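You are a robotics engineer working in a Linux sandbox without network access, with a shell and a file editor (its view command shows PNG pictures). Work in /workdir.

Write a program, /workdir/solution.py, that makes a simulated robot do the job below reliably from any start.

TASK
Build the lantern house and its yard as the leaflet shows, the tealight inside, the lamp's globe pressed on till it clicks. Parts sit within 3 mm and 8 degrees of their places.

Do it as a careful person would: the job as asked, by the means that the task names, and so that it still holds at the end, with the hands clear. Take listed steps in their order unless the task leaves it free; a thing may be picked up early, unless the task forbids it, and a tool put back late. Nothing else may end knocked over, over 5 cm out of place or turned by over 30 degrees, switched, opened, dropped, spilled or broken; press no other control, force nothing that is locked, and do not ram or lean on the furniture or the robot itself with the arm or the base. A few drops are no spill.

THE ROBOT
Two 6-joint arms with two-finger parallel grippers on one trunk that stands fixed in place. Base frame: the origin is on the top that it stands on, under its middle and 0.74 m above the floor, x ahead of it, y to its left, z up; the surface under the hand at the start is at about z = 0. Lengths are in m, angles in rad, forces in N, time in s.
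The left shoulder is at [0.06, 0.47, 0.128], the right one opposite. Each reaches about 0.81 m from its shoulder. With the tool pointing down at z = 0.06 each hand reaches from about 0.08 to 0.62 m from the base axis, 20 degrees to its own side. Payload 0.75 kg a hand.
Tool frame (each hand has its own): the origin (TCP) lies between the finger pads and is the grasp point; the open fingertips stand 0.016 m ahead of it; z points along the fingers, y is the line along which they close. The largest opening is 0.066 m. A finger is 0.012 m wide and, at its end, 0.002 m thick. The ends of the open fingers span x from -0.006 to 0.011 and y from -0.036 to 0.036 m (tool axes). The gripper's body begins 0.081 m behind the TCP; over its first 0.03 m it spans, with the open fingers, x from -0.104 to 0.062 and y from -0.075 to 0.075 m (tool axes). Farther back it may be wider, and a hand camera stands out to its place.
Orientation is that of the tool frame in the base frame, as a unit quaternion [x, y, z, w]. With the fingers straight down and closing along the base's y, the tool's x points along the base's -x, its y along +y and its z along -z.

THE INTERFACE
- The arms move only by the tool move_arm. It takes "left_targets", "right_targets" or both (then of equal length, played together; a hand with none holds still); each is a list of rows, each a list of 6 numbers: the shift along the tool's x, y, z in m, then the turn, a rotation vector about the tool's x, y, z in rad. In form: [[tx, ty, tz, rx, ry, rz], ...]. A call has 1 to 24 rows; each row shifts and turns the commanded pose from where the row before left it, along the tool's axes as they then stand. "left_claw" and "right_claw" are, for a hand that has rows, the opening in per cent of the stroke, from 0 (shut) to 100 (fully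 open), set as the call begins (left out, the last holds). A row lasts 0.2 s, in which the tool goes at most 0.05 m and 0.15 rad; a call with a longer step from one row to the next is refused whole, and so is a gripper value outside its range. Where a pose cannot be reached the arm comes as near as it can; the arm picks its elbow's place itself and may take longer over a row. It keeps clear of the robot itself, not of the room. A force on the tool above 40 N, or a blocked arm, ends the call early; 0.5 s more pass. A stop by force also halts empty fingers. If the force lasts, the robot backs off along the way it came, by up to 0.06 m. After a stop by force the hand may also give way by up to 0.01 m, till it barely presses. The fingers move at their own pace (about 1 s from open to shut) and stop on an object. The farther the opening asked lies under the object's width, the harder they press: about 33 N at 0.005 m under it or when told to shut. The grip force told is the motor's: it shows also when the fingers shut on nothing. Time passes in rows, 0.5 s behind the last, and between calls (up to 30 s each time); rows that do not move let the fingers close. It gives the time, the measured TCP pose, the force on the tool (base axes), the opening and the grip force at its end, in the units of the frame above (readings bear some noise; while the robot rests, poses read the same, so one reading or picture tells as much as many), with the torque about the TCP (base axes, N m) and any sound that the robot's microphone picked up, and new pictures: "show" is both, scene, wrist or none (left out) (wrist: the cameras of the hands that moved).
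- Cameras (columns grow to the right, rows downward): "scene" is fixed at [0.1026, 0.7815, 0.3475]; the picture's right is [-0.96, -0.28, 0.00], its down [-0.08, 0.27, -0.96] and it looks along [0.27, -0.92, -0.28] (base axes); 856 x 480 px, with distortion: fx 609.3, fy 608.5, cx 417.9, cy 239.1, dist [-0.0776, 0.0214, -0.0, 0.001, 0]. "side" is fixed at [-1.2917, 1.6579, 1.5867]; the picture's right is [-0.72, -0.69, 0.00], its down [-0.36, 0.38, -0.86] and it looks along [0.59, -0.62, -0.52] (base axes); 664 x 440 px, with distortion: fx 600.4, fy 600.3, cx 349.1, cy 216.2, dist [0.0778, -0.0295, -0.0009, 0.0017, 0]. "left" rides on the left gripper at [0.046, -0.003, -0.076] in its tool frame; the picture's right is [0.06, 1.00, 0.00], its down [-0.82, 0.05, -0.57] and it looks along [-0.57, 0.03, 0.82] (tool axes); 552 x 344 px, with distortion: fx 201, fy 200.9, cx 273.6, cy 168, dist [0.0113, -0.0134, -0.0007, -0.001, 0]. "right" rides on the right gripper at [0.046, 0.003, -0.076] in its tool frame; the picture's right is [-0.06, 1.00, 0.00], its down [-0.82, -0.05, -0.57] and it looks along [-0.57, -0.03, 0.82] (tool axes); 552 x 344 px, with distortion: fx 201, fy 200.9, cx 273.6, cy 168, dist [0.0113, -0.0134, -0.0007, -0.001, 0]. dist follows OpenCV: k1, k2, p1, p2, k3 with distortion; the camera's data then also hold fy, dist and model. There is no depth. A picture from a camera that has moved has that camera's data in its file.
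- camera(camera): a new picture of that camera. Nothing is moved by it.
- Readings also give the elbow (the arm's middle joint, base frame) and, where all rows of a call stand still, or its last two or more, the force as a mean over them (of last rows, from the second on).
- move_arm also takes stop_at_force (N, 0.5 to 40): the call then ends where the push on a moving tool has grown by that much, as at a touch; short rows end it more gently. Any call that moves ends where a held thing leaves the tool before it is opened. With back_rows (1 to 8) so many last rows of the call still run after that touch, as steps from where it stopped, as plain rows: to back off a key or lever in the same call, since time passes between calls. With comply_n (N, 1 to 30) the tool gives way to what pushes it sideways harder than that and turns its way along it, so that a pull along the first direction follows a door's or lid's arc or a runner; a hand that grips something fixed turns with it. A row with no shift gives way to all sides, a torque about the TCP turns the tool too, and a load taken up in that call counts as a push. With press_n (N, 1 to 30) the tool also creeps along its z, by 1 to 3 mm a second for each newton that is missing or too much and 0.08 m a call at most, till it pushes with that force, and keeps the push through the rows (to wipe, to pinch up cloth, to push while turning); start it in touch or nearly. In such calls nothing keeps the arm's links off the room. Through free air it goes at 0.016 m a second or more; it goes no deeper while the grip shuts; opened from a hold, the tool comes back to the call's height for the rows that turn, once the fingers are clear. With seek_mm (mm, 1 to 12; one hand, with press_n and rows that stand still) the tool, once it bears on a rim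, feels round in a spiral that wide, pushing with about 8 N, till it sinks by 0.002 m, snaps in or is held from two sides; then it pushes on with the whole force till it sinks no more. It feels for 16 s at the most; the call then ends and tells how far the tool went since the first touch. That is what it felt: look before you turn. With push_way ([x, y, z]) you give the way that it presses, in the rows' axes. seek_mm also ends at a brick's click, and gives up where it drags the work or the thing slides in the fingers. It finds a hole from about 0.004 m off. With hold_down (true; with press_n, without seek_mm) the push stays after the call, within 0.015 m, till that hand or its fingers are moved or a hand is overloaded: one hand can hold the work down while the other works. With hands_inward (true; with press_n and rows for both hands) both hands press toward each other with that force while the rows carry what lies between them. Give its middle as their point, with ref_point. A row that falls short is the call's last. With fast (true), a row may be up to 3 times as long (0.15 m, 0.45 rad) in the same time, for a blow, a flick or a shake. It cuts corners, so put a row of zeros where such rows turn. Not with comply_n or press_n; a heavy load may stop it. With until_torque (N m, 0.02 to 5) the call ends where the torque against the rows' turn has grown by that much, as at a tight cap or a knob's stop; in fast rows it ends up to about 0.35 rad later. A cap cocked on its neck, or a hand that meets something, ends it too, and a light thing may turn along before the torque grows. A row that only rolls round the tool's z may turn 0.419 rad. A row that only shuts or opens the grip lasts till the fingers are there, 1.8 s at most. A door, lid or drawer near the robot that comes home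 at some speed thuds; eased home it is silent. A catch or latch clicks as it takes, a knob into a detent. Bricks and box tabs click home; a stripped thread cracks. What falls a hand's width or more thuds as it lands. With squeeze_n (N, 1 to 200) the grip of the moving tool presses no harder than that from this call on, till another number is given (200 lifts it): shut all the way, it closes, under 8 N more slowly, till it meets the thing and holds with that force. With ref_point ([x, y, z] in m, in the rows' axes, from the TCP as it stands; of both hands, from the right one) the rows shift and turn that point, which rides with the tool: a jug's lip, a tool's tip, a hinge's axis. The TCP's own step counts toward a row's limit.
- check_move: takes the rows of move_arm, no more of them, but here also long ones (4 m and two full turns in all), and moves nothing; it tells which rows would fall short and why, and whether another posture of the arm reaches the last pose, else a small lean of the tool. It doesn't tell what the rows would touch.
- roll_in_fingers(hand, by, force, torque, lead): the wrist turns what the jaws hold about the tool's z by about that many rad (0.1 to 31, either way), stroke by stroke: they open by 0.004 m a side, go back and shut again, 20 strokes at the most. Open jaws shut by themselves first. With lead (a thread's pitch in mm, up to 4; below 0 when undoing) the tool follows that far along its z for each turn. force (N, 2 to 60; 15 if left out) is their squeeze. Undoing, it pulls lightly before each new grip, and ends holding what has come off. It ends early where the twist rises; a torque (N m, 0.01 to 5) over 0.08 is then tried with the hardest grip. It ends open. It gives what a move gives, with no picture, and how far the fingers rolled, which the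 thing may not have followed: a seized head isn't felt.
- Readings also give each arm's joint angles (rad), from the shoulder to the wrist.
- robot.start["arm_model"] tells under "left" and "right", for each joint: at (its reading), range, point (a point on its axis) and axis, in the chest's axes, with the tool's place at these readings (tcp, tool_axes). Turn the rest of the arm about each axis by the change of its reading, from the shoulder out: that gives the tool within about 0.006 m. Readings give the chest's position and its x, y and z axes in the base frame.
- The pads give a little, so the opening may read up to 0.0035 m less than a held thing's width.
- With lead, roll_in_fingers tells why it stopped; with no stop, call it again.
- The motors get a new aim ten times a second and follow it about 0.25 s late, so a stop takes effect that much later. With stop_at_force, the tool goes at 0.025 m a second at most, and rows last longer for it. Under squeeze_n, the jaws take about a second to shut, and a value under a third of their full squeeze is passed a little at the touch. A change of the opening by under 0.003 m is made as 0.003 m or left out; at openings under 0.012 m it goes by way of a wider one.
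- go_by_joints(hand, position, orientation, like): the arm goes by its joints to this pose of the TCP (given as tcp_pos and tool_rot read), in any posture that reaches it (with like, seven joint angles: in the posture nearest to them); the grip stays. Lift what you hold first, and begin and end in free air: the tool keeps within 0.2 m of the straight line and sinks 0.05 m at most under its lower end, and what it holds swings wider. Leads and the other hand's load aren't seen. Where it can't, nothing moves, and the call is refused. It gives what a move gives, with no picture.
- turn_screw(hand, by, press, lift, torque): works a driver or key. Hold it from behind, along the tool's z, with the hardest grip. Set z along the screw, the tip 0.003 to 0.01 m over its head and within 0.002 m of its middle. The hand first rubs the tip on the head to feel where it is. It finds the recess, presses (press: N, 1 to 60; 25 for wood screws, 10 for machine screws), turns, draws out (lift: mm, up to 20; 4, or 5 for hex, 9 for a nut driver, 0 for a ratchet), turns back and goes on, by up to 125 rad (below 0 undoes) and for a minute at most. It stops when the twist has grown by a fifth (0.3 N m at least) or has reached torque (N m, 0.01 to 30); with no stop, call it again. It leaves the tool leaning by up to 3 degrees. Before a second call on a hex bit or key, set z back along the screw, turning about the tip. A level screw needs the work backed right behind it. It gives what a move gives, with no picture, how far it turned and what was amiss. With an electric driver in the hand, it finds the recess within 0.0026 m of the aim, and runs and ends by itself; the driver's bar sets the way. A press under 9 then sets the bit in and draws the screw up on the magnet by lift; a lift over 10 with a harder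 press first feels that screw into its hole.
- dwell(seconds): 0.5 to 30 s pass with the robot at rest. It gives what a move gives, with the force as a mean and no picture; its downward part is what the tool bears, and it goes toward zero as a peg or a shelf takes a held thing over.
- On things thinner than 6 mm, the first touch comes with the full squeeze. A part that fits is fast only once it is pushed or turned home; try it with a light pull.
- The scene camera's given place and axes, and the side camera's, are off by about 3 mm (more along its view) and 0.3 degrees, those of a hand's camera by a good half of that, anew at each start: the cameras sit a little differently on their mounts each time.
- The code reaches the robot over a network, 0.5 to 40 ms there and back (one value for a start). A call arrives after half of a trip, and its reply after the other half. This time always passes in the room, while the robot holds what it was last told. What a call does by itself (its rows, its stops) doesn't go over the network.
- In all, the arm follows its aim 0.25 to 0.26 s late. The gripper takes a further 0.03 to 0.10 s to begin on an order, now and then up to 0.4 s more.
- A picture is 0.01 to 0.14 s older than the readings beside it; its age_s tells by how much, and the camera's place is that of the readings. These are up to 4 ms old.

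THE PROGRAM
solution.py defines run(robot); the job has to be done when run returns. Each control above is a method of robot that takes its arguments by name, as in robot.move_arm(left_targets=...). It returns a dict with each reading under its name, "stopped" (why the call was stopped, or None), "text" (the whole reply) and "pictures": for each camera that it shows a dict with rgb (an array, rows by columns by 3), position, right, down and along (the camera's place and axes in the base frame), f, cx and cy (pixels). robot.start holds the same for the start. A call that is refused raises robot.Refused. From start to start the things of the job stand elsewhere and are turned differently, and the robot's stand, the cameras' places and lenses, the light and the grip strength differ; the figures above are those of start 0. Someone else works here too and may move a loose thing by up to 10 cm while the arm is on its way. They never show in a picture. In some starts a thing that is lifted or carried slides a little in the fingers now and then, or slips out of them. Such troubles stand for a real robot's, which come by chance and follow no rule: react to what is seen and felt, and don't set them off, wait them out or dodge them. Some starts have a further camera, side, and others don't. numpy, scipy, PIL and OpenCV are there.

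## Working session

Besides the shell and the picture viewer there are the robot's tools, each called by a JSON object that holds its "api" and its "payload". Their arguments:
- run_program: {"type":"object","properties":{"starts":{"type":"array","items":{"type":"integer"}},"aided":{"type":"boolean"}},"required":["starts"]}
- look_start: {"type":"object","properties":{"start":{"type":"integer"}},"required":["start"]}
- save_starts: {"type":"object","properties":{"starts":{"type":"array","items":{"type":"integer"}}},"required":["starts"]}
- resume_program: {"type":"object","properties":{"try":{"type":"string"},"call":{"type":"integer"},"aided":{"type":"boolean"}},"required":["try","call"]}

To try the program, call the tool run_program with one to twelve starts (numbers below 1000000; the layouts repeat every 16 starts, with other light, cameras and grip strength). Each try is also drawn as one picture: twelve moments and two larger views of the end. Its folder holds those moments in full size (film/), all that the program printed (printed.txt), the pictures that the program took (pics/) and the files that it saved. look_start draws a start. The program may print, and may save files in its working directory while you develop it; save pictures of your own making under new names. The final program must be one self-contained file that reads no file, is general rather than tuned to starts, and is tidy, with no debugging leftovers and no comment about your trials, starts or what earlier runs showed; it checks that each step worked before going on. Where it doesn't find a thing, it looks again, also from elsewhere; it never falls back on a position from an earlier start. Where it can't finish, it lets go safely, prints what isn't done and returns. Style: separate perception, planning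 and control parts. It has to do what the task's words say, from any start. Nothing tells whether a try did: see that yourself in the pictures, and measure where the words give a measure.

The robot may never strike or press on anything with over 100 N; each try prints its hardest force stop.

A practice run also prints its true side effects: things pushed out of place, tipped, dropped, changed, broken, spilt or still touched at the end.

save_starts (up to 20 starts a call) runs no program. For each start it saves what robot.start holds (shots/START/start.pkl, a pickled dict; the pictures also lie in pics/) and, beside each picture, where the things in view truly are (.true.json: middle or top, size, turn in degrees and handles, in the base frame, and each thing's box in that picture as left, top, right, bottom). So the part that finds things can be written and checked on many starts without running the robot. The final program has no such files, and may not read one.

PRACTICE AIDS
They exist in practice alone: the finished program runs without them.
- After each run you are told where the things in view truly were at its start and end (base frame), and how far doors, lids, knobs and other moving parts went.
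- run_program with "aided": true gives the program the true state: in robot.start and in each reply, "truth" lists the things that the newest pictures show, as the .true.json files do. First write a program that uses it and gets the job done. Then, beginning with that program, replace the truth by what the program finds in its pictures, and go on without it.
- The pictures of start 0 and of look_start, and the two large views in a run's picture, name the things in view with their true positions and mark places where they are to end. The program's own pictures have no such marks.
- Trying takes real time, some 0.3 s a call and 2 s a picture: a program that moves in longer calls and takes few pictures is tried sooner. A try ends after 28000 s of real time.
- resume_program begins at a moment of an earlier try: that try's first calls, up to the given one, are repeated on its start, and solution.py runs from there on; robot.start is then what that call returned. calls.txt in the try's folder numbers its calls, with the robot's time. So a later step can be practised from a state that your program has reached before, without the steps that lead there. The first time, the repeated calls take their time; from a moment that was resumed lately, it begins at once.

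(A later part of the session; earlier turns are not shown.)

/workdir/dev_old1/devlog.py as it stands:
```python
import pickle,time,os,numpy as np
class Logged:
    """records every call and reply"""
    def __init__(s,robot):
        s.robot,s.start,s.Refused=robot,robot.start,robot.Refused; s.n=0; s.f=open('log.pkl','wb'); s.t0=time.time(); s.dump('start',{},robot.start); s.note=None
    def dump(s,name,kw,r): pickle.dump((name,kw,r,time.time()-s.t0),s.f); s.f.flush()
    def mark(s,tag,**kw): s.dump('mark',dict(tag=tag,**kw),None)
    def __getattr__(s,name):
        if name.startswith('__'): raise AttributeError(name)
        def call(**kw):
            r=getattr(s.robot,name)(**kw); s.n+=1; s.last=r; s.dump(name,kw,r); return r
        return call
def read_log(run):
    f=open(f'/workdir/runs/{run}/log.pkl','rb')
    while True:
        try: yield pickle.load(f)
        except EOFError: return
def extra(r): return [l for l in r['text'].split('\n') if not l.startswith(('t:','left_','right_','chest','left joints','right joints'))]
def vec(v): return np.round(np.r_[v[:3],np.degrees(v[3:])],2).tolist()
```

```bash
cd /workdir/dev; cat p1_geometry.py p2_models.py
```

```text
from itertools import islice

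import numpy as np
import cv2
from scipy.spatial import ConvexHull, cKDTree
from scipy.spatial.transform import Rotation
from devlog import note, keep, extra, vec, Logged, checkpoint, restore  #dbg

# =====================================================================================
# Geometry: poses are 4 x 4 matrices, lengths are millimetres
# =====================================================================================

X, Y, Z = np.eye(3)


def unit(v):
    v = np.asarray(v, float)
    return v / np.maximum(np.linalg.norm(v, axis=-1, keepdims=True), 1e-12)


def pose(position=(0, 0, 0), rotation=None):
    out = np.eye(4)
    out[:3, 3] = position
    if rotation is not None:
        out[:3, :3] = rotation
    return out


def shift(x=0.0, y=0.0, z=0.0):
    return pose((x, y, z))


def turn(axis, degrees):
    return pose(rotation=cv2.Rodrigues(unit(axis) * np.radians(degrees))[0])


def inverse(a):
    return pose(-a[:3, :3].T @ a[:3, 3], a[:3, :3].T)


def apply(a, points):
    return np.asarray(points, float) @ a[:3, :3].T + a[:3, 3]


def placed_points(poses, points):
    """The points as each of many poses carries them."""
    poses = poses.astype(np.float32)
    return points.astype(np.float32) @ np.swapaxes(poses[..., :3, :3], -1, -2) + poses[..., None, :3, 3]


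def from_vector(v):
    """Pose from a shift and a rotation vector."""
    return pose(v[:3], cv2.Rodrigues(np.array(v[3:], float))[0])


def to_vector(a):
    return np.r_[a[:3, 3], Rotation.from_matrix(a[:3, :3]).as_rotvec()]


def angle_between(a, b):
    return float(np.degrees(np.arctan2(np.linalg.norm(np.cross(a, b)), np.dot(a, b))))


def skew(v):
    return np.array([[0, -v[2], v[1]], [v[2], 0, -v[0]], [-v[1], v[0], 0.0]])


def adjoint(a):
    """Carries a small (shift, turn) given in the frame a into the frame that a is given in."""
    r = a[:3, :3]
    return np.block([[r, skew(a[:3, 3]) @ r], [np.zeros((3, 3)), r]])


# =====================================================================================
# Shapes: solids of flat faces, with points along their edges for finding them in pictures
# =====================================================================================

COLOURS = {
    "unknown": (130, 120, 110), "table": (167, 143, 102), "mat": (88, 100, 98), "edge": (46, 34, 25),
    "snow": (204, 206, 204), "post": (160, 160, 157), "groove": (68, 68, 66), "path": (137, 131, 121),
    "wood": (156, 139, 110), "shade": (90, 82, 65), "rim": (80, 73, 57), "hole": (45, 39, 30),
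    "brass": (160, 130, 58), "red": (98, 33, 33), "frame": (145, 143, 138), "door": (28, 50, 30),
    "fir": (30, 56, 39), "fence": (112, 101, 81), "burnt": (47, 37, 32), "iron": (36, 37, 38),
    "globe": (196, 180, 120), "socket": (72, 56, 20), "brick": (100, 52, 39), "peg": (125, 100, 65),
    "flame": (168, 128, 60), "wax": (135, 133, 124), "cup": (204, 206, 204), "hand": (31, 31, 30), "arm": (31, 31, 30),
}
MATERIAL = {name: i for i, name in enumerate(COLOURS)}
PALETTE = np.array(list(COLOURS.values()), float)


class Solid:
    """Convex four-sided faces, and edges given by their ends and the normals of the faces beside them."""

    def __init__(self, quads, normals, materials, edges):
        self.quads = np.array(quads, float)
        self.normals = np.array(normals, float)
        self.materials = np.array([MATERIAL[m] for m in materials])
        self.edges = np.array(edges, float).reshape(-1, 4, 3)

    def moved(self, by):
        self.quads = apply(by, self.quads)
        self.normals = self.normals @ by[:3, :3].T
        self.edges = np.concatenate([apply(by, self.edges[:, :2]), self.edges[:, 2:] @ by[:3, :3].T], axis=1)
        return self


def trapezoids(loops):
    """Cuts the area inside closed outlines into trapezoids."""
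    sides = [(a, b) if a[1] < b[1] else (b, a) for loop in loops for a, b in zip(loop, np.roll(loop, -1, 0))]
    levels = np.unique(np.round(np.concatenate(loops)[:, 1], 6))
    out = []
    for low, high in zip(levels, levels[1:]):
        cuts = sorted((np.interp([low, high], (a[1], b[1]), (a[0], b[0])) for a, b in sides
                       if a[1] < (low + high) / 2 < b[1]), key=sum)
        out += [[(p[0], low), (q[0], low), (q[1], high), (p[1], high)] for p, q in zip(cuts[::2], cuts[1::2])]
    return np.array(out)


def prism(outline, low, high, face, side=None, holes=()):
    """An outline in the xy plane drawn out along z."""
    loops = [np.array(loop, float) for loop in (outline, *holes)]
    quads, normals, materials, edges = [], [], [], []
    for z, normal in ((low, -Z), (high, Z)):
        for piece in trapezoids(loops):
            quads.append(np.c_[piece, [z] * 4])
            normals.append(normal)
            materials.append(face)
    for k, loop in enumerate(loops):
        following = np.roll(loop, -1, 0)
        way = np.sign(np.sum(loop[:, 0] * following[:, 1] - loop[:, 1] * following[:, 0])) * (-1 if k else 1)
        outward = unit(np.cross(np.c_[following - loop, np.zeros(len(loop))], Z)) * way
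        for a, b, n, before in zip(loop, following, outward, np.roll(outward, 1, 0)):
            corners = [(*a, low), (*b, low), (*b, high), (*a, high)]
            quads.append(corners)
            normals.append(n)
            materials.append(side or face)
            edges += [(corners[0], corners[1], n, -Z), (corners[3], corners[2], n, Z),
                      (corners[0], corners[3], n, before)]
    return Solid(quads, normals, materials, edges)


def patch(outline, z, material):
    """A flat mark that faces up."""
    loop = np.array(outline, float)
    pieces = trapezoids([loop])
    edges = [((*a, z), (*b, z), Z, Z) for a, b in zip(loop, np.roll(loop, -1, 0))]
    quads = [np.c_[piece, [z + 0.02] * 4] for piece in pieces]
    return Solid(quads, [Z] * len(quads), [material] * len(quads), edges)


def lathe(profile, materials, facets=24):
    """A profile of (radius, z), listed upward along the outside, turned about z."""
    profile = np.array(profile, float)
    materials = [materials] * len(profile) if isinstance(materials, str) else materials
    around = np.arange(facets + 1) * 2 * np.pi / facets
    grow = 2 / (1 + np.cos(np.pi / facets))
    rings = np.array([np.c_[grow * r * np.cos(around), grow * r * np.sin(around), [z] * len(around)]
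                      for r, z in profile])
    slope = unit(np.diff(profile, axis=0))
    middle = around[:-1] + np.pi / facets
    outward = np.array([np.c_[dz * np.cos(middle), dz * np.sin(middle), [-dr] * facets] for dr, dz in slope])
    quads, normals, names, edges = [], [], [], []
    for i in range(len(slope)):
        for j in range(facets):
            quads.append((rings[i, j], rings[i, j + 1], rings[i + 1, j + 1], rings[i + 1, j]))
            normals.append(outward[i, j])
            names.append(materials[i])
            if abs(slope[i, 1]) > 0.05:
                edges.append((rings[i, j], rings[i + 1, j], outward[i, j], outward[i, j - 1]))
            if profile[i, 0] > 0:
                edges.append((rings[i, j], rings[i, j + 1], outward[i, j], outward[max(i - 1, 0), j]))
    return Solid(quads, normals, names, edges)


def loft(low, high, material):
    """A convex solid between two outlines in space with as many corners, four at the ends."""
    low, high = np.array(low, float), np.array(high, float)
    quads = np.array([low, high, *[(low[i - 1], low[i], high[i], high[i - 1]) for i in range(4)]])
    normals = unit(np.cross(quads[:, 2] - quads[:, 0], quads[:, 3] - quads[:, 1]))
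    normals *= np.sign(np.einsum("ij,ij->i", normals, quads.mean(1) - quads.mean((0, 1))))[:, None]
    edges = []
    for i in range(4):
        side = normals[2 + i]
        edges += [(low[i - 1], low[i], side, normals[0]), (high[i - 1], high[i], side, normals[1]),
                  (low[i], high[i], side, normals[2 + (i + 1) % 4])]
    return Solid(quads, normals, [material] * 6, edges)


def rectangle(x, y, length, width):
    return [(x + a * length / 2, y + b * width / 2) for a, b in ((-1, -1), (1, -1), (1, 1), (-1, 1))]


def arc(x, y, radius, start=0.0, end=360.0, steps=16):
    a = np.radians(np.linspace(start, end, steps + 1))[:steps + (abs(end - start) < 360)]
    return list(zip(x + radius * np.cos(a), y + radius * np.sin(a)))


def block(x, y, length, width, low, high, face, side=None):
    return prism(rectangle(x, y, length, width), low, high, face, side)


def mirrored(half):
    return [*half, *[(-x, z) for x, z in reversed(half) if x > 0]]


UPRIGHT = turn(X, 90)


def board(outline, thickness, face, side=None, holes=()):
    """An upright flat part: its outline lies in the xz plane."""
    return prism(outline, -thickness / 2, thickness / 2, face, side, holes).moved(UPRIGHT)


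class Shape:
    """Solids that move as one."""

    def __init__(self, solids, spacing=1.5):
        self.solids = solids
        self.boxes = np.array([(s.quads.min((0, 1)) - 0.1, s.quads.max((0, 1)) + 0.1) for s in solids])
        self.edges = np.concatenate([s.edges for s in solids])
        lengths = np.linalg.norm(self.edges[:, 1] - self.edges[:, 0], axis=1)
        counts = np.where(lengths > 1e-6, np.maximum(1, np.round(lengths / spacing)), 0).astype(int)
        self.edge_of = np.repeat(np.arange(len(counts)), counts)
        self.share = np.concatenate([(np.arange(n) + 0.5) / n for n in counts if n])
        start, end, self.normal_a, self.normal_b = self.edges[self.edge_of].transpose(1, 0, 2)
        self.points = start + self.share[:, None] * (end - start)
        self.tangents = unit(end - start)
        self.steps = (lengths / np.maximum(counts, 1))[self.edge_of]
        self.rank = np.arange(len(self.points)) * 0.618034 % 1

    def cast(self, origin, rays):
        """How far each ray runs till it meets the shape, and the material and normal there."""
        depth = np.full(len(rays), np.inf)
        material = np.zeros(len(rays), int)
        normal = np.zeros((len(rays), 3))
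        with np.errstate(divide="ignore", invalid="ignore"):
            slowness = 1 / rays
            whole = np.array([self.boxes[:, 0].min(0), self.boxes[:, 1].max(0)])
            near = np.flatnonzero(self._crosses(whole - origin, slowness))
            for solid, box in zip(self.solids, self.boxes) if len(near) else ():
                chosen = near[self._crosses(box - origin, slowness[near])]
                if not len(chosen):
                    continue
                corners = solid.quads - origin
                height = np.einsum("ij,ij->i", corners[:, 0], solid.normals)
                facing = np.flatnonzero(height < 0)
                if not len(facing):
                    continue
                walls = np.cross(corners[facing], corners[facing][:, (1, 2, 3, 0)]).transpose(1, 2, 0)
                sides = rays[chosen] @ walls
                inside = (sides.min(0) >= -1e-7) | (sides.max(0) <= 1e-7)
                reach = height[facing] / (rays[chosen] @ solid.normals[facing].T)
                reach = np.where(inside & (reach > 0), reach, np.inf)
                first = reach.argmin(1)
                reach = reach[np.arange(len(chosen)), first]
                nearer = reach < depth[chosen]
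                hit, face = chosen[nearer], facing[first[nearer]]
                depth[hit], material[hit], normal[hit] = reach[nearer], solid.materials[face], solid.normals[face]
        return depth, material, normal

    @staticmethod
    def _crosses(box, slowness):
        a, b = box[0] * slowness, box[1] * slowness
        return np.maximum(a, b).min(1) > np.maximum(np.minimum(a, b).max(1), 0)
from p1_geometry import *
#--
# =====================================================================================
# The kit. Its frame lies on the table under the base plate's middle, x away from the path.
# =====================================================================================

MAT_TOP, HOLDER_TOP, PLATE_TOP = 9.0, 21.0, 25.0
MAT_EXTENT = ((-223.0, 107.0), (-400.0, 400.0))
SLOT_DEPTH, WALL_HEIGHT, HOUSE_X = 11.0, 64.0, 32.0
FIR_SLOTS = ((45, 95), (45, -95), (-40, -95))
FENCE_SLOTS = ((-24, 116, 0), (-70, 34, 90), (-70, 92, 90))
LAMP_HOLE = (-58, -32)
ALONG_Y = turn(Z, 90)


def wall_solids(width, windows):
    solids = [board(rectangle(0, WALL_HEIGHT / 2, width, WALL_HEIGHT), 5, "red")]
    for face in (UPRIGHT, turn(Z, 180) @ UPRIGHT):
        solids += [patch(rectangle(x, 37.8, 20.3, 24.7), 2.5, "frame").moved(face) for x in windows]
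        for radius, lift, colour in () if windows else ((13.1, 2.5, "frame"), (10.6, 2.53, "door")):
            solids.append(patch([(-radius, 1), (radius, 1), *arc(0, 32.7, radius, 0, 180, 8)], lift, colour).moved(face))
    return solids


def fence_solids():
    top = [(k * 10.5 + dx, z) for k in (2, 1, 0, -1, -2) for dx, z in ((3, 33), (3, 36.7), (0, 42), (-3, 36.7), (-3, 33))]
    gaps = [rectangle(k * 10.5, 23, 4.5, 10) for k in (-1.5, -0.5, 0.5, 1.5)]
    foot = [(-24, 11), (-15, 11), (-15, 2.3), (-13.7, 0), (13.7, 0), (15, 2.3), (15, 11), (24, 11)]
    return [board(foot + top[1:-1], 4, "fence", "burnt", gaps)]


def tabbed_fir_solids():
    half = [(8, 11), (8, 17), (26, 17), (14, 41), (21, 41), (9, 63), (15, 63), (4.2, 85), (2.3, 82.6), (2.3, 47)]
    return [board(mirrored(half), 4, "fir"), board(mirrored([(6.7, 0), (8, 2.3), (8, 11)]), 4, "fence")]


def pointed_fir_solids():
    half = [(2.3, 36), (2.3, 2.4), (3.8, 0), (8, 0), (8, 6), (26, 6), (14, 30), (21, 30), (9, 52), (15, 52), (1.5, 80)]
    return [board(mirrored(half), 4, "fir")]


def lamp_solids():
    return [lathe([(0, 0), (1.7, 0), (3, 2), (3, 11), (7.5, 11), (7.5, 19.5), (4.1, 28), (4.1, 72.5), (7.5, 72.5),
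                   (7.5, 74.7), (2.7, 74.7), (2.7, 81), (1.2, 83), (0, 83)], "iron", 16)]


def globe_solids():
    slope = np.radians(np.linspace(-54, 90, 11))
    profile = [(0, -1), (2.9, -1), (2.9, -8.1), *zip(10 * np.cos(slope), 10 * np.sin(slope))]
    return [lathe(profile, ["socket"] * 2 + ["globe"] * 12)]


def tealight_solids():
    profile = [(0, 0), (18.5, 0), (18.5, 17.3), (2.2, 17.3), (4.2, 22), (3.2, 28.5), (0.3, 35)]
    return [lathe(profile, ["cup", "wax", "cup"] + ["flame"] * 3, 32)]


def chimney_solids():
    profile = [(0, 6), (3.3, 6), (3.3, 0), (8, 0), (8, 21.6), (9.3, 21.6), (9.3, 26.5), (3.2, 26.5), (3.2, 21), (0, 21)]
    return [lathe(profile, ["hole", "hole", "brick", "brick", "snow", "snow", "snow", "hole", "hole"])]


def roof_solids():
    section = mirrored([(0, 38), (44.5, 4.5), (47.1, 7.8), (6.5, 39.4), (6.5, 53.2)])
    return [board(section, 108, "snow").moved(ALONG_Y),
            board([(-41, 7), (41, 7), (0, 38)], 98.6, "red").moved(ALONG_Y),
            block(0, 0, 73, 46.5, 0, 7, "fence"), block(0, 0, 63.5, 57, 0, 7, "fence"),
            lathe([(2.9, 53.2), (2.9, 64), (1, 66), (0, 66)], "peg", 12).moved(shift(34))]


def plate_solids():
    corners = [(74.5, 119.5), (-74.5, 119.5), (-74.5, -119.5), (74.5, -119.5)]
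    outline = [p for k, (x, y) in enumerate(corners) for p in arc(x, y, 10.5, 90 * k, 90 * k + 90, 4)]
    solids = [prism(outline, MAT_TOP - PLATE_TOP, 0, "snow", "rim"), patch(arc(*LAMP_HOLE, 3.25), 0, "hole"),
              patch(rectangle(-45, 0, 74.2, 24.2), 0, "path"),
              lathe([(22.1, 0), (22.1, 4.8), (19, 4.8), (19, 0)], "brass").moved(shift(HOUSE_X))]
    solids += [patch(rectangle(x, y, 4.6, 16.6), 0, "hole") for x, y in FIR_SLOTS]
    solids += [patch(rectangle(0, 0, 30.6, 4.6), 0, "hole").moved(shift(x, y) @ turn(Z, a)) for x, y, a in FENCE_SLOTS]
    for a, b in ((1, 1), (1, -1), (-1, 1), (-1, -1)):
        post = shift(HOUSE_X + 32 * a, 40 * b)
        solids.append(block(0, 0, 15, 15, 0, WALL_HEIGHT, "snow", "post").moved(post))
        solids += [patch(rectangle(0, 31, 5.7, 62), 7.5, "groove").moved(post @ turn(Z, facing) @ UPRIGHT)
                   for facing in (90 - 90 * b, -90 * a)]
    return [solid.moved(shift(z=PLATE_TOP)) for solid in solids]


def holder_solids():
    sizes = [(-158 + 68 * i, 320, 18, length) for i, length in enumerate((92, 92, 75, 75))] + [(-168, -260, 24, 24)]
    for i in range(3):
        sizes += [(-158 + 68 * i, 210, 18, 50), (-88 + 68 * i, -215, 18, 40), (-88 + 68 * i, -320, 18, 66)]
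    cleats = [(a * 90.5, 0, 9.1, 49) for a in (-1, 1)] + [(0, a * 135.5, 49, 9.1) for a in (-1, 1)]
    return ([block(*size, MAT_TOP, HOLDER_TOP, "wood", "shade") for size in sizes]
            + [block(*size, MAT_TOP, 15.5, "wood", "shade") for size in cleats])


FIXTURES = {
    "table": Shape([patch(rectangle(-170, 0, 700, 1200), 0, "table")], 1e3),
    "mat": Shape([block(-58, 0, 329.5, 799.3, 0, MAT_TOP, "mat", "edge")], 3),
    "holders": Shape(holder_solids()),
    "plate": Shape(plate_solids()),
}

# =====================================================================================
# The gripper, in its tool frame
# =====================================================================================


def finger_section(z, side=1):
    """The corners of a shut finger's cross-section at this z."""
    share = (FINGERTIP - z) / 62.4
    low, high, inner, outer = -1.5 - 22.3 * share, 8.6 + 12.9 * share, 6.17 * share, 1.84 + 25.2 * share
    return [(low, side * inner, z), (high, side * inner, z), (high, side * outer, z), (low, side * outer, z)]


FINGERTIP, FULL_OPENING = 16.0, 66.0
FINGERS = {side: Shape([loft(finger_section(-43, side), finger_section(FINGERTIP, side), "hand")], 1.0)
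           for side in (1, -1)}
KNUCKLES = {side: Shape([block(0, side * 16.5, 52, 23, -61, -43, "arm"),
                         block(0, side * 16.5, 40, 24, -73, -61, "arm")], 1e3) for side in (1, -1)}
HAND_BLOCKS = ((0, 0, 56, 148, -97, -73), (-81, 0, 56, 48, -136, -83), (-38, 0, 30, 30, -132, -97),
               (46, 0, 32, 30, -106, -77), (0, 0, 50, 62, -225, -97))
HAND_BODY = Shape([block(*size, "arm") for size in HAND_BLOCKS], 1e3)
LINK = Shape([block(0, 0, 75, 90, -35, 335, "arm")], 1e3)
ARM_BASE = Shape([lathe([(0, -128), (105, -128), (105, -110), (78, -60), (65, 30), (0, 30)], "arm", 8)], 1e3)
TRUNK = Shape([lathe([(0, 0), (48, 0), (48, 70), (25, 110), (25, 400), (0, 400)], "arm", 8)], 1e3)
```

```bash
cd /workdir/dev; cat p3_vision.py p4_kinematics.py
```

```text
from p2_models import *
#--
# =====================================================================================
# Perception: matching the shapes' edges to a picture
# =====================================================================================

GAMMA = 2.2
EDGE_NOISE = 0.7
PALE = [MATERIAL[name] for name in ("wax", "cup", "snow", "post")]


class Picture:
    """A camera's picture and lens. The camera's frame is x right, y down, z along its view."""

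    def __init__(self, data):
        self.rgb = np.asarray(data["rgb"], np.float32)
        self.light = 255 * (self.rgb / 255) ** GAMMA
        self.height, self.width = self.rgb.shape[:2]
        self.f = float(data["f"])
        self.lens = np.array([[self.f, 0, data["cx"]], [0, data.get("fy", self.f), data["cy"]], [0, 0, 1]])
        self.distortion = np.array(data.get("dist", np.zeros(5)), float)
        axes = np.array([data["right"], data["down"], data["along"]], float).T
        self.told = pose(np.array(data["position"]) * 1000, Rotation.from_matrix(axes).as_matrix())
        corners = self.flat([(0, 0), (self.width, 0), (0, self.height), (self.width, self.height)])
        self.extent = np.abs(corners).max(0) * 1.05

    def pixels(self, flat):
        """Pixel places of points given on the plane z = 1."""
        k1, k2, p1, p2, k3 = self.distortion
        x, y = flat[..., 0], flat[..., 1]
        r = x * x + y * y
        scale = 1 + r * (k1 + r * (k2 + r * k3))
        u = x * scale + 2 * p1 * x * y + p2 * (r + 2 * x * x)
        v = y * scale + p1 * (r + 2 * y * y) + 2 * p2 * x * y
        return np.stack([u * self.lens[0, 0] + self.lens[0, 2], v * self.lens[1, 1] + self.lens[1, 2]], -1)

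    def flat(self, pixels):
        points = np.array(pixels, float).reshape(-1, 1, 2)
        stop = (cv2.TERM_CRITERIA_COUNT, 15, 0)
        return cv2.undistortPointsIter(points, self.lens, self.distortion, None, None, stop).reshape(-1, 2)

    def holds(self, points, margin=4):
        """Which points, given in the camera's frame, lie within the picture."""
        flat = points[:, :2] / np.maximum(points[:, 2:], 1e-6)
        ahead = (points[:, 2] > 20) & (np.abs(flat) < self.extent).all(1)
        u, v = self.pixels(np.where(ahead[:, None], flat, 0)).T
        return ahead & (u > margin) & (u < self.width - 1 - margin) & (v > margin) & (v < self.height - 1 - margin)

    def sample(self, image, flat):
        at = self.pixels(flat).astype(np.float32).reshape(len(flat), -1, 2)
        values = cv2.remap(image, at, None, cv2.INTER_LINEAR, borderMode=cv2.BORDER_REPLICATE)
        return values.reshape(*flat.shape[:-1], -1)


def cast(scene, flat):
    """What the rays through these points meet. A scene maps names to a shape and its pose in the camera's frame."""
    rays = np.c_[flat, np.ones(len(flat))]
    depth = np.full(len(rays), np.inf)
    material = np.zeros(len(rays), int)
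    owner = np.full(len(rays), -1)
    normal = np.zeros((len(rays), 3))
    for i, (shape, place) in enumerate(scene.values()):
        d, m, n = shape.cast(inverse(place)[:3, 3], rays @ place[:3, :3])
        nearer = d < depth
        depth[nearer], material[nearer], owner[nearer] = d[nearer], m[nearer], i
        normal[nearer] = n[nearer] @ place[:3, :3].T
    return depth, material, owner, normal


def edge_points(picture, scene, names, gap=3.5, blind=()):
    """Points on the named shapes' visible edges, about `gap` pixels apart, where the material changes."""
    order = list(scene)
    parts = []
    for name in names:
        shape, place = scene[name]
        sight = inverse(place)[:3, 3] - shape.points
        a = np.einsum("ij,ij->i", sight, shape.normal_a) > 0
        b = np.einsum("ij,ij->i", sight, shape.normal_b) > 0
        bend = np.einsum("ij,ij->i", shape.normal_a, shape.normal_b)
        index = np.flatnonzero((a != b) | (a & b & ((bend < 0.85) | (bend > 0.9999))))
        points = apply(place, shape.points[index])
        inside = picture.holds(points)
        index, points = index[inside], points[inside]
        flat = points[:, :2] / points[:, 2:]
        tangent = shape.tangents[index] @ place[:3, :3].T
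        run = (tangent[:, :2] - flat * tangent[:, 2:]) / points[:, 2:]
        length = np.linalg.norm(run, axis=1) * shape.steps[index] * picture.f
        keep = shape.rank[index] < length / gap
        across = unit(run[keep])[:, ::-1] * (1, -1)
        parts.append((np.full(keep.sum(), order.index(name)), shape.points[index[keep]], points[keep, 2], flat[keep], across))
    owner, local, depth, flat, across = (np.concatenate(column) for column in zip(*parts))
    seen = cast(scene, flat)[0] > depth - 1.0
    owner, local, flat, across = (a[seen] for a in (owner, local, flat, across))
    offsets = np.array([-3.0, -0.8, 0.8, 3.0])[:, None, None] / picture.f
    _, material, beside, _ = cast(scene, (flat + offsets * across).reshape(-1, 2))
    material, beside = material.reshape(4, -1), beside.reshape(4, -1)
    contrast = PALETTE[material[2]] - PALETTE[material[1]]
    faint = np.isin(material[1:3], PALE).all(0) & np.isin(material[1:3], PALE[:2]).any(0) & (material[1] != material[2])
    contrast[faint] = 30
    keep = np.linalg.norm(contrast, axis=1) > 45
    keep &= ~np.isin(material, [MATERIAL[name] for name in blind]).any(0)
    keep &= (beside[1] == owner) | (beside[2] == owner)
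    lone = (material[0] == material[1]) & (material[2] == material[3])
    vague = faint | (material[1:3] == MATERIAL["unknown"]).any(0)
    found = dict(owner=owner, local=local, contrast=contrast, lone=lone, vague=vague, across=across)
    return {key: value[keep] for key, value in found.items()}


def find_edges(picture, flat, edges, reach, step=0.5):
    """For each edge point, how many pixels off the nearest fitting edge lies, and how clear it is."""
    offsets = np.arange(-reach - 3.5, reach + 3.5 + step / 2, step)
    across = edges["across"][:, None] / picture.f
    line = flat[:, None] + offsets[None, :, None] * across
    along = across[..., ::-1] * (1, -1)
    light = sum(picture.sample(picture.light, line + k * along) for k in (-1, 0, 1)) / 3
    colours = 255 * (light / 255) ** (1 / GAMMA)
    change, offsets = colours[:, 4:] - colours[:, :-4], offsets[2:-2]
    size = np.linalg.norm(edges["contrast"], axis=1)[:, None]
    strength = np.einsum("ijk,ik->ij", change, edges["contrast"]) / size
    whole = np.linalg.norm(change, axis=2)
    strength = np.where(edges["vague"][:, None], whole, np.where(strength > 0.6 * whole, strength, 0.3 * strength))
    strength /= size
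    before, middle, after = strength[:, 3:-5], strength[:, 4:-4], strength[:, 5:-3]
    peaks = (middle >= before) & (middle > after) & (middle > 0.12)
    merit = np.where(peaks, np.minimum(middle, 0.6) * np.exp(-0.7 * (offsets[4:-4] / reach) ** 2), 0)
    rows, best = np.arange(len(flat)), merit.argmax(1) + 4
    # The lens blurs light, not grey levels: the edge lies where the light changes fastest.
    rise = light[:, 4:] - light[:, :-4]
    rise = np.einsum("ijk,ik->ij", rise, rise[rows, best])
    near = best[:, None] + np.arange(-2, 3)
    top = near[rows, rise[rows[:, None], near].argmax(1)]
    a, b, c = (rise[rows, top + k] for k in (-1, 0, 1))
    off = offsets[top] + step * np.clip(0.5 * (a - c) / np.minimum(a - 2 * b + c, -1e-6), -0.5, 0.5)
    return off, np.where(merit.max(1) > 0, np.clip(strength[rows, best] / 0.35, 0, 1), 0)


class Fit:
    """Moves the named shapes as one till their edges lie on those of one or more pictures.

    A view is a picture, a scene and the pose, in that camera's frame, of the frame in which
    the motion is reckoned. `spread` is the covariance of that motion before looking.
    """

    def __init__(self, views, names, spread, blind=("hand", "arm"), gap=3.5):
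        self.views, self.names, self.blind, self.gap = views, names, blind, gap
        self.prior = np.linalg.inv(spread)
        self.spread = spread
        self.motion = np.eye(4)
        self.match, self.count, self.expected = 0.0, 0, 0

    def scene(self, view, motion=None):
        _, scene, frame = view
        change = frame @ (self.motion if motion is None else motion) @ inverse(frame)
        return {name: (shape, change @ place if name in self.names else place)
                for name, (shape, place) in scene.items()}

    def _edges(self, gap):
        """Per view: the picture, the frame, the edge points and where they lie in that frame, unmoved."""
        out = []
        for view in self.views:
            picture, scene, frame = view
            edges = edge_points(picture, self.scene(view), [n for n in self.names if n in scene], gap, self.blind)
            places = np.array([inverse(frame) @ place for _, place in scene.values()])[edges["owner"]]
            if len(places):
                points = np.einsum("nij,nj->ni", places[:, :3, :3], edges["local"]) + places[:, :3, 3]
                out.append((picture, frame, edges, points))
        return out

    def _scores(self, seen, motions, blur):
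        """How well each of many motions fits, at a given sharpness."""
        turns = Rotation.from_rotvec(motions[:, 3:]).as_matrix()
        total, count = np.zeros(len(motions)), 1e-6
        for picture, frame, edges, points in seen:
            rotations = (frame[:3, :3] @ turns).astype(np.float32)
            moved = points.astype(np.float32) @ rotations.transpose(0, 2, 1)
            moved += apply(frame, motions[:, :3])[:, None].astype(np.float32)
            flat = np.clip(moved[..., :2] / np.maximum(moved[..., 2:], 1), -picture.extent, picture.extent)
            at = picture.pixels(flat).astype(np.float32)
            soft = cv2.GaussianBlur(picture.rgb, (0, 0), blur)
            across = (edges["across"] * (1 + blur)).astype(np.float32)
            ahead, behind = (cv2.remap(soft, at + k * across, None, cv2.INTER_NEAREST,
                                       borderMode=cv2.BORDER_REPLICATE) for k in (1, -1))
            change = ahead - behind
            size = np.linalg.norm(edges["contrast"], axis=1)
            strength = np.einsum("hnk,nk->hn", change, (edges["contrast"] / size[:, None]).astype(np.float32))
            whole = np.sqrt(np.einsum("hnk,hnk->hn", change, change))
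            strength = np.where(edges["vague"], 0.5 * whole, 2 * strength - whole)
            total += np.clip(strength / size, -0.1, 0.5).sum(1)
            count += len(points)
        return total / count

    def search(self, tries=1200, blurs=(4.0, 2.5, 1.5, 1.0)):
        """Coarse to fine, tries many motions out of the prior and keeps the best."""
        seen = self._edges(2 * self.gap)
        if not seen:
            return self
        rng = np.random.default_rng(0)
        root = np.linalg.cholesky(self.spread)
        sway = sum(self._slopes(p, f, e, x)[1].T @ self._slopes(p, f, e, x)[1] for p, f, e, x in seen)
        sway /= sum(len(x) for *_, x in seen)
        motions = np.r_[[to_vector(self.motion)], rng.normal(size=(tries, 6)) @ root.T]
        for blur in blurs:
            jitter = np.linalg.cholesky(np.linalg.inv(2 * self.prior + 4 * sway / blur ** 2))
            for _ in range(2):
                cost = 0.002 * np.einsum("hi,ij,hj->h", motions, self.prior, motions)
                best = motions[np.argsort(cost - self._scores(seen, motions, blur))[:12]]
                motions = np.r_[best, np.repeat(best, 25, 0) + rng.normal(size=(300, 6)) @ jitter.T]
        self.motion = from_vector(motions[0])
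        return self

    def _slopes(self, picture, frame, edges, points):
        """Where the points show, and how many pixels they go across their edges for a small motion."""
        place = frame @ self.motion
        seen = apply(place, points)
        flat = seen[:, :2] / seen[:, 2:]
        across = edges["across"]
        pull = np.c_[across, -np.einsum("ij,ij->i", across, flat)] * picture.f / seen[:, 2:] @ place[:3, :3]
        return flat, np.c_[pull, np.cross(points, pull)]

    def support(self):
        """How much speaks for the motion found: edges met, less edges missed and how unlikely it is."""
        motion = to_vector(self.motion)
        return self.count - 0.3 * (self.expected - self.count) - 2 * motion @ self.prior @ motion

    def refine(self, reaches=(5.0, 3.0, 2.0)):
        """Robust least squares on the nearest edges."""
        for reach in reaches:
            slopes, offs, weights = [np.zeros((0, 6))], [[]], [[]]
            for picture, frame, edges, points in self._edges(self.gap):
                flat, slope = self._slopes(picture, frame, edges, points)
                off, clear = find_edges(picture, flat, edges, reach)
                slopes.append(slope)
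                offs.append(off)
                weights.append(clear * np.where(edges["lone"], 1, 0.5) * np.where(edges["vague"], 0.4, 1))
            slope, off, weight = map(np.concatenate, (slopes, offs, weights))
            so_far, step = to_vector(self.motion), np.zeros(6)
            for width in np.geomspace(reach, 0.25 * reach, 6):
                trust = weight / (1 + ((off - slope @ step) / width) ** 2) ** 2
                information = slope.T @ (slope * trust[:, None]) / EDGE_NOISE ** 2
                pull = slope.T @ (trust * off) / EDGE_NOISE ** 2
                step = np.linalg.solve(information + self.prior, pull - self.prior @ so_far)
            self.motion = self.motion @ from_vector(step)
        self.spread = np.linalg.inv(information + self.prior)
        self.count = int(np.sum((weight > 0) & (np.abs(off - slope @ step) < 0.9)))
        self.expected, self.match = len(off), self.count / max(len(off), 1)
        return self
from p3_vision import *
#--
# =====================================================================================
# Kinematics and their calibration
# =====================================================================================

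READ_JOINTS = [0, 1, 3, 4, 5, 6]
JOINT_AXES = np.array([Z, Y, Y, Z, Y, Z])


def about(axis, angle):
    """Rotation matrices about y (1) or z (2), for an array of angles."""
    i, j = (axis + 1) % 3, (axis + 2) % 3
    out = np.zeros((*np.shape(angle), 3, 3))
    out[..., axis, axis] = 1
    out[..., i, i] = out[..., j, j] = np.cos(angle)
    out[..., j, i], out[..., i, j] = np.sin(angle), -np.sin(angle)
    return out


class Chain:
    """An arm with a waist, a shoulder, an elbow and a spherical wrist, which points up at zero angles."""

    def __init__(self, start, side):
        model = start["arm_model"][side]
        chest = pose(np.array(start["chest position"]) * 1000, np.array(start["chest axes"]).T)
        carry, points, axes = chest, [], []
        for i in READ_JOINTS:
            point, axis = np.array(model["point"][i]) * 1000, np.array(model["axis"][i])
            points.append(apply(carry, point))
            axes.append(carry[:3, :3] @ axis)
            carry = carry @ pose(point) @ turn(axis, -np.degrees(model["at"][i])) @ pose(-point)
        self.signs = np.sign(np.einsum("ij,ij->i", axes, JOINT_AXES))
        self.limits = np.sort(np.array(model["range"])[READ_JOINTS] * self.signs[:, None])
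        self.shoulder = points[1]
        self.upper = (points[2] - points[1]) * (1, 0, 1)
        self.forearm = points[4][2] - points[2][2]
        self.hand = apply(carry, np.array(model["tcp"]) * 1000)[2] - points[4][2]
        self.straight = np.arctan2(self.upper[0], self.upper[2])

    def links(self, q):
        """The tool's pose, and a point on each joint's axis and that axis, for an array of postures."""
        q = np.asarray(q, float)
        rotation, point, points, axes = np.eye(3), self.shoulder + np.zeros((*q.shape[:-1], 3)), [], []
        for i, link in enumerate((0 * Z, self.upper, self.forearm * Z, 0 * Z, 0 * Z, self.hand * Z)):
            rotation = rotation @ about(int(JOINT_AXES[i].argmax()), q[..., i])
            points.append(point)
            axes.append(rotation @ JOINT_AXES[i])
            point = point + rotation @ link
        tool = np.zeros((*q.shape[:-1], 4, 4))
        tool[..., :3, :3], tool[..., :3, 3], tool[..., 3, 3] = rotation, point, 1
        return tool, np.stack(points, -2), np.stack(axes, -2)

    def forward(self, q):
        return self.links(q)[0]

    def solve(self, tool):
        """The posture, with the wrist bent forward, for an array of poses; not a number out of reach."""
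        wrist = tool[..., :3, 3] - self.hand * tool[..., :3, 2] - self.shoulder
        out, up, upper = np.hypot(wrist[..., 0], wrist[..., 1]), wrist[..., 2], np.linalg.norm(self.upper)
        with np.errstate(invalid="ignore"):
            bend = np.arccos((out ** 2 + up ** 2 - upper ** 2 - self.forearm ** 2) / (2 * upper * self.forearm))
        waist = np.arctan2(wrist[..., 1], wrist[..., 0])
        shoulder = np.arctan2(out, up) - self.straight - np.arctan2(self.forearm * np.sin(bend),
                                                                    upper + self.forearm * np.cos(bend))
        elbow = bend + self.straight
        rest = np.swapaxes(about(2, waist) @ about(1, shoulder + elbow), -1, -2) @ tool[..., :3, :3]
        return np.stack([waist, shoulder, elbow, np.arctan2(rest[..., 1, 2], rest[..., 0, 2]),
                         np.arccos(np.clip(rest[..., 2, 2], -1, 1)),
                         np.arctan2(rest[..., 2, 1], -rest[..., 2, 0])], -1)

    def loads(self, q):
        """Roughly the torque, in N m, that the arm's weight puts on each joint."""
        tool, points, axes = self.links(q)
        hand = tool[..., :3, 3] + tool[..., :3, :3] @ np.array([-10, 0, -100])
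        masses = ((1, 0.8, 0.3 * points[..., 1, :] + 0.7 * points[..., 2, :]),
                  (2, 0.7, 0.45 * points[..., 2, :] + 0.55 * points[..., 4, :]),
                  (4, 0.35, 0.7 * points[..., 4, :] + 0.3 * tool[..., :3, 3]), (5, 0.7, hand))
        torque = sum((np.arange(6) <= last) * np.sum(np.cross(centre[..., None, :] - points, -kg * Z) * axes, -1)
                     for last, kg, centre in masses)
        return 0.00981 * torque


def spread_of(mm, degrees):
    return np.diag(np.r_[np.broadcast_to(mm, 3), np.radians(np.broadcast_to(degrees, 3))] ** 2.0)


class Calibration:
    """Where an arm truly is in the kit's frame, learnt from where its camera finds itself.

    The unknowns are the pose of the arm's base, each joint's offset and give under load, and
    the camera's pose on the hand.
    """

    NOISE = spread_of(0.3, 0.07)

    def __init__(self, chain, base, mount):
        self.chain, self.first_base, self.first_mount = chain, base, mount
        self.prior = np.diag(np.r_[10, 10, 4, np.radians([0.3, 0.3, 1, 0.6, 0.6, 0.6, 2.2, 2.2, 2.2]),
                                   np.radians([0.01, 0.06, 0.12, 0.35, 0.35, 0.1]),
                                   0.3, 0.3, 0.4, np.radians([0.2] * 3)] ** -2.0)
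        self.spread = np.linalg.inv(self.prior)
        self.postures, self.cameras, self.weights = [], [], []
        self._take(np.zeros(24))

    def _take(self, unknowns):
        self.unknowns = unknowns
        pivot = pose(self.chain.shoulder)
        self.base = self.first_base @ pivot @ from_vector(unknowns[:6]) @ inverse(pivot)
        self.mount = self.first_mount @ from_vector(unknowns[18:])

    def _error(self, q):
        return self.unknowns[6:12] + self.unknowns[12:18] * self.chain.loads(q)

    def links(self, q):
        """The true tool pose and joint places at these readings."""
        tool, points, axes = self.chain.links(q + self._error(q))
        return self.base @ tool, apply(self.base, points), axes @ self.base[:3, :3].T

    def tool(self, q):
        return self.links(q)[0]

    def solve(self, tool):
        """The readings at which the tool truly has these poses."""
        q = self.chain.solve(inverse(self.base) @ tool)
        return q - self._error(q - self.unknowns[6:12])

    def slopes(self, q):
        """The camera's poses, and how each moves in its own frame with the unknowns."""
        tool, points, axes = self.links(q)
        camera = tool @ self.mount
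        base_axes = np.broadcast_to(self.base[:3, :3].T, (len(q), 3, 3))
        axes, points = np.concatenate([base_axes, axes], 1), np.concatenate([points[:, :3] * 0 + points[:, :1], points], 1)
        turns = np.concatenate([np.cross(axes, camera[:, None, :3, 3] - points) @ camera[:, :3, :3],
                                axes @ camera[:, :3, :3]], 2)
        shifts = np.concatenate([base_axes @ camera[:, :3, :3], 0 * base_axes], 2)
        columns = [shifts, turns, turns[:, 3:] * self.chain.loads(q)[..., None], np.tile(np.eye(6), (len(q), 1, 1))]
        return camera, np.concatenate(columns, 1).transpose(0, 2, 1)

    def expect(self, q):
        """The camera's pose at these readings, and its covariance in its own frame."""
        (camera,), (slope,) = self.slopes(q[None])
        return camera, slope @ self.spread @ slope.T + self.NOISE

    def learn(self, q, camera, spread):
        self.postures.append(q)
        self.cameras.append(camera)
        self.weights.append(np.linalg.inv(spread + self.NOISE))
        for _ in range(3):
            expected, slopes = self.slopes(np.array(self.postures))
            apart = np.linalg.inv(expected) @ np.array(self.cameras)
            off = np.c_[apart[:, :3, 3], Rotation.from_matrix(apart[:, :3, :3]).as_rotvec()]
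            misfit = np.einsum("ni,nij,nj->n", off, self.weights, off) if _ else np.zeros(len(off))
            weighted = (self.weights / (1 + misfit / 12)[:, None, None]) @ slopes
            self.spread = np.linalg.inv(self.prior + np.einsum("nij,nik->jk", slopes, weighted))
            self._take(self.unknowns + self.spread @ (np.einsum("nij,ni->j", weighted, off) - self.prior @ self.unknowns))
```

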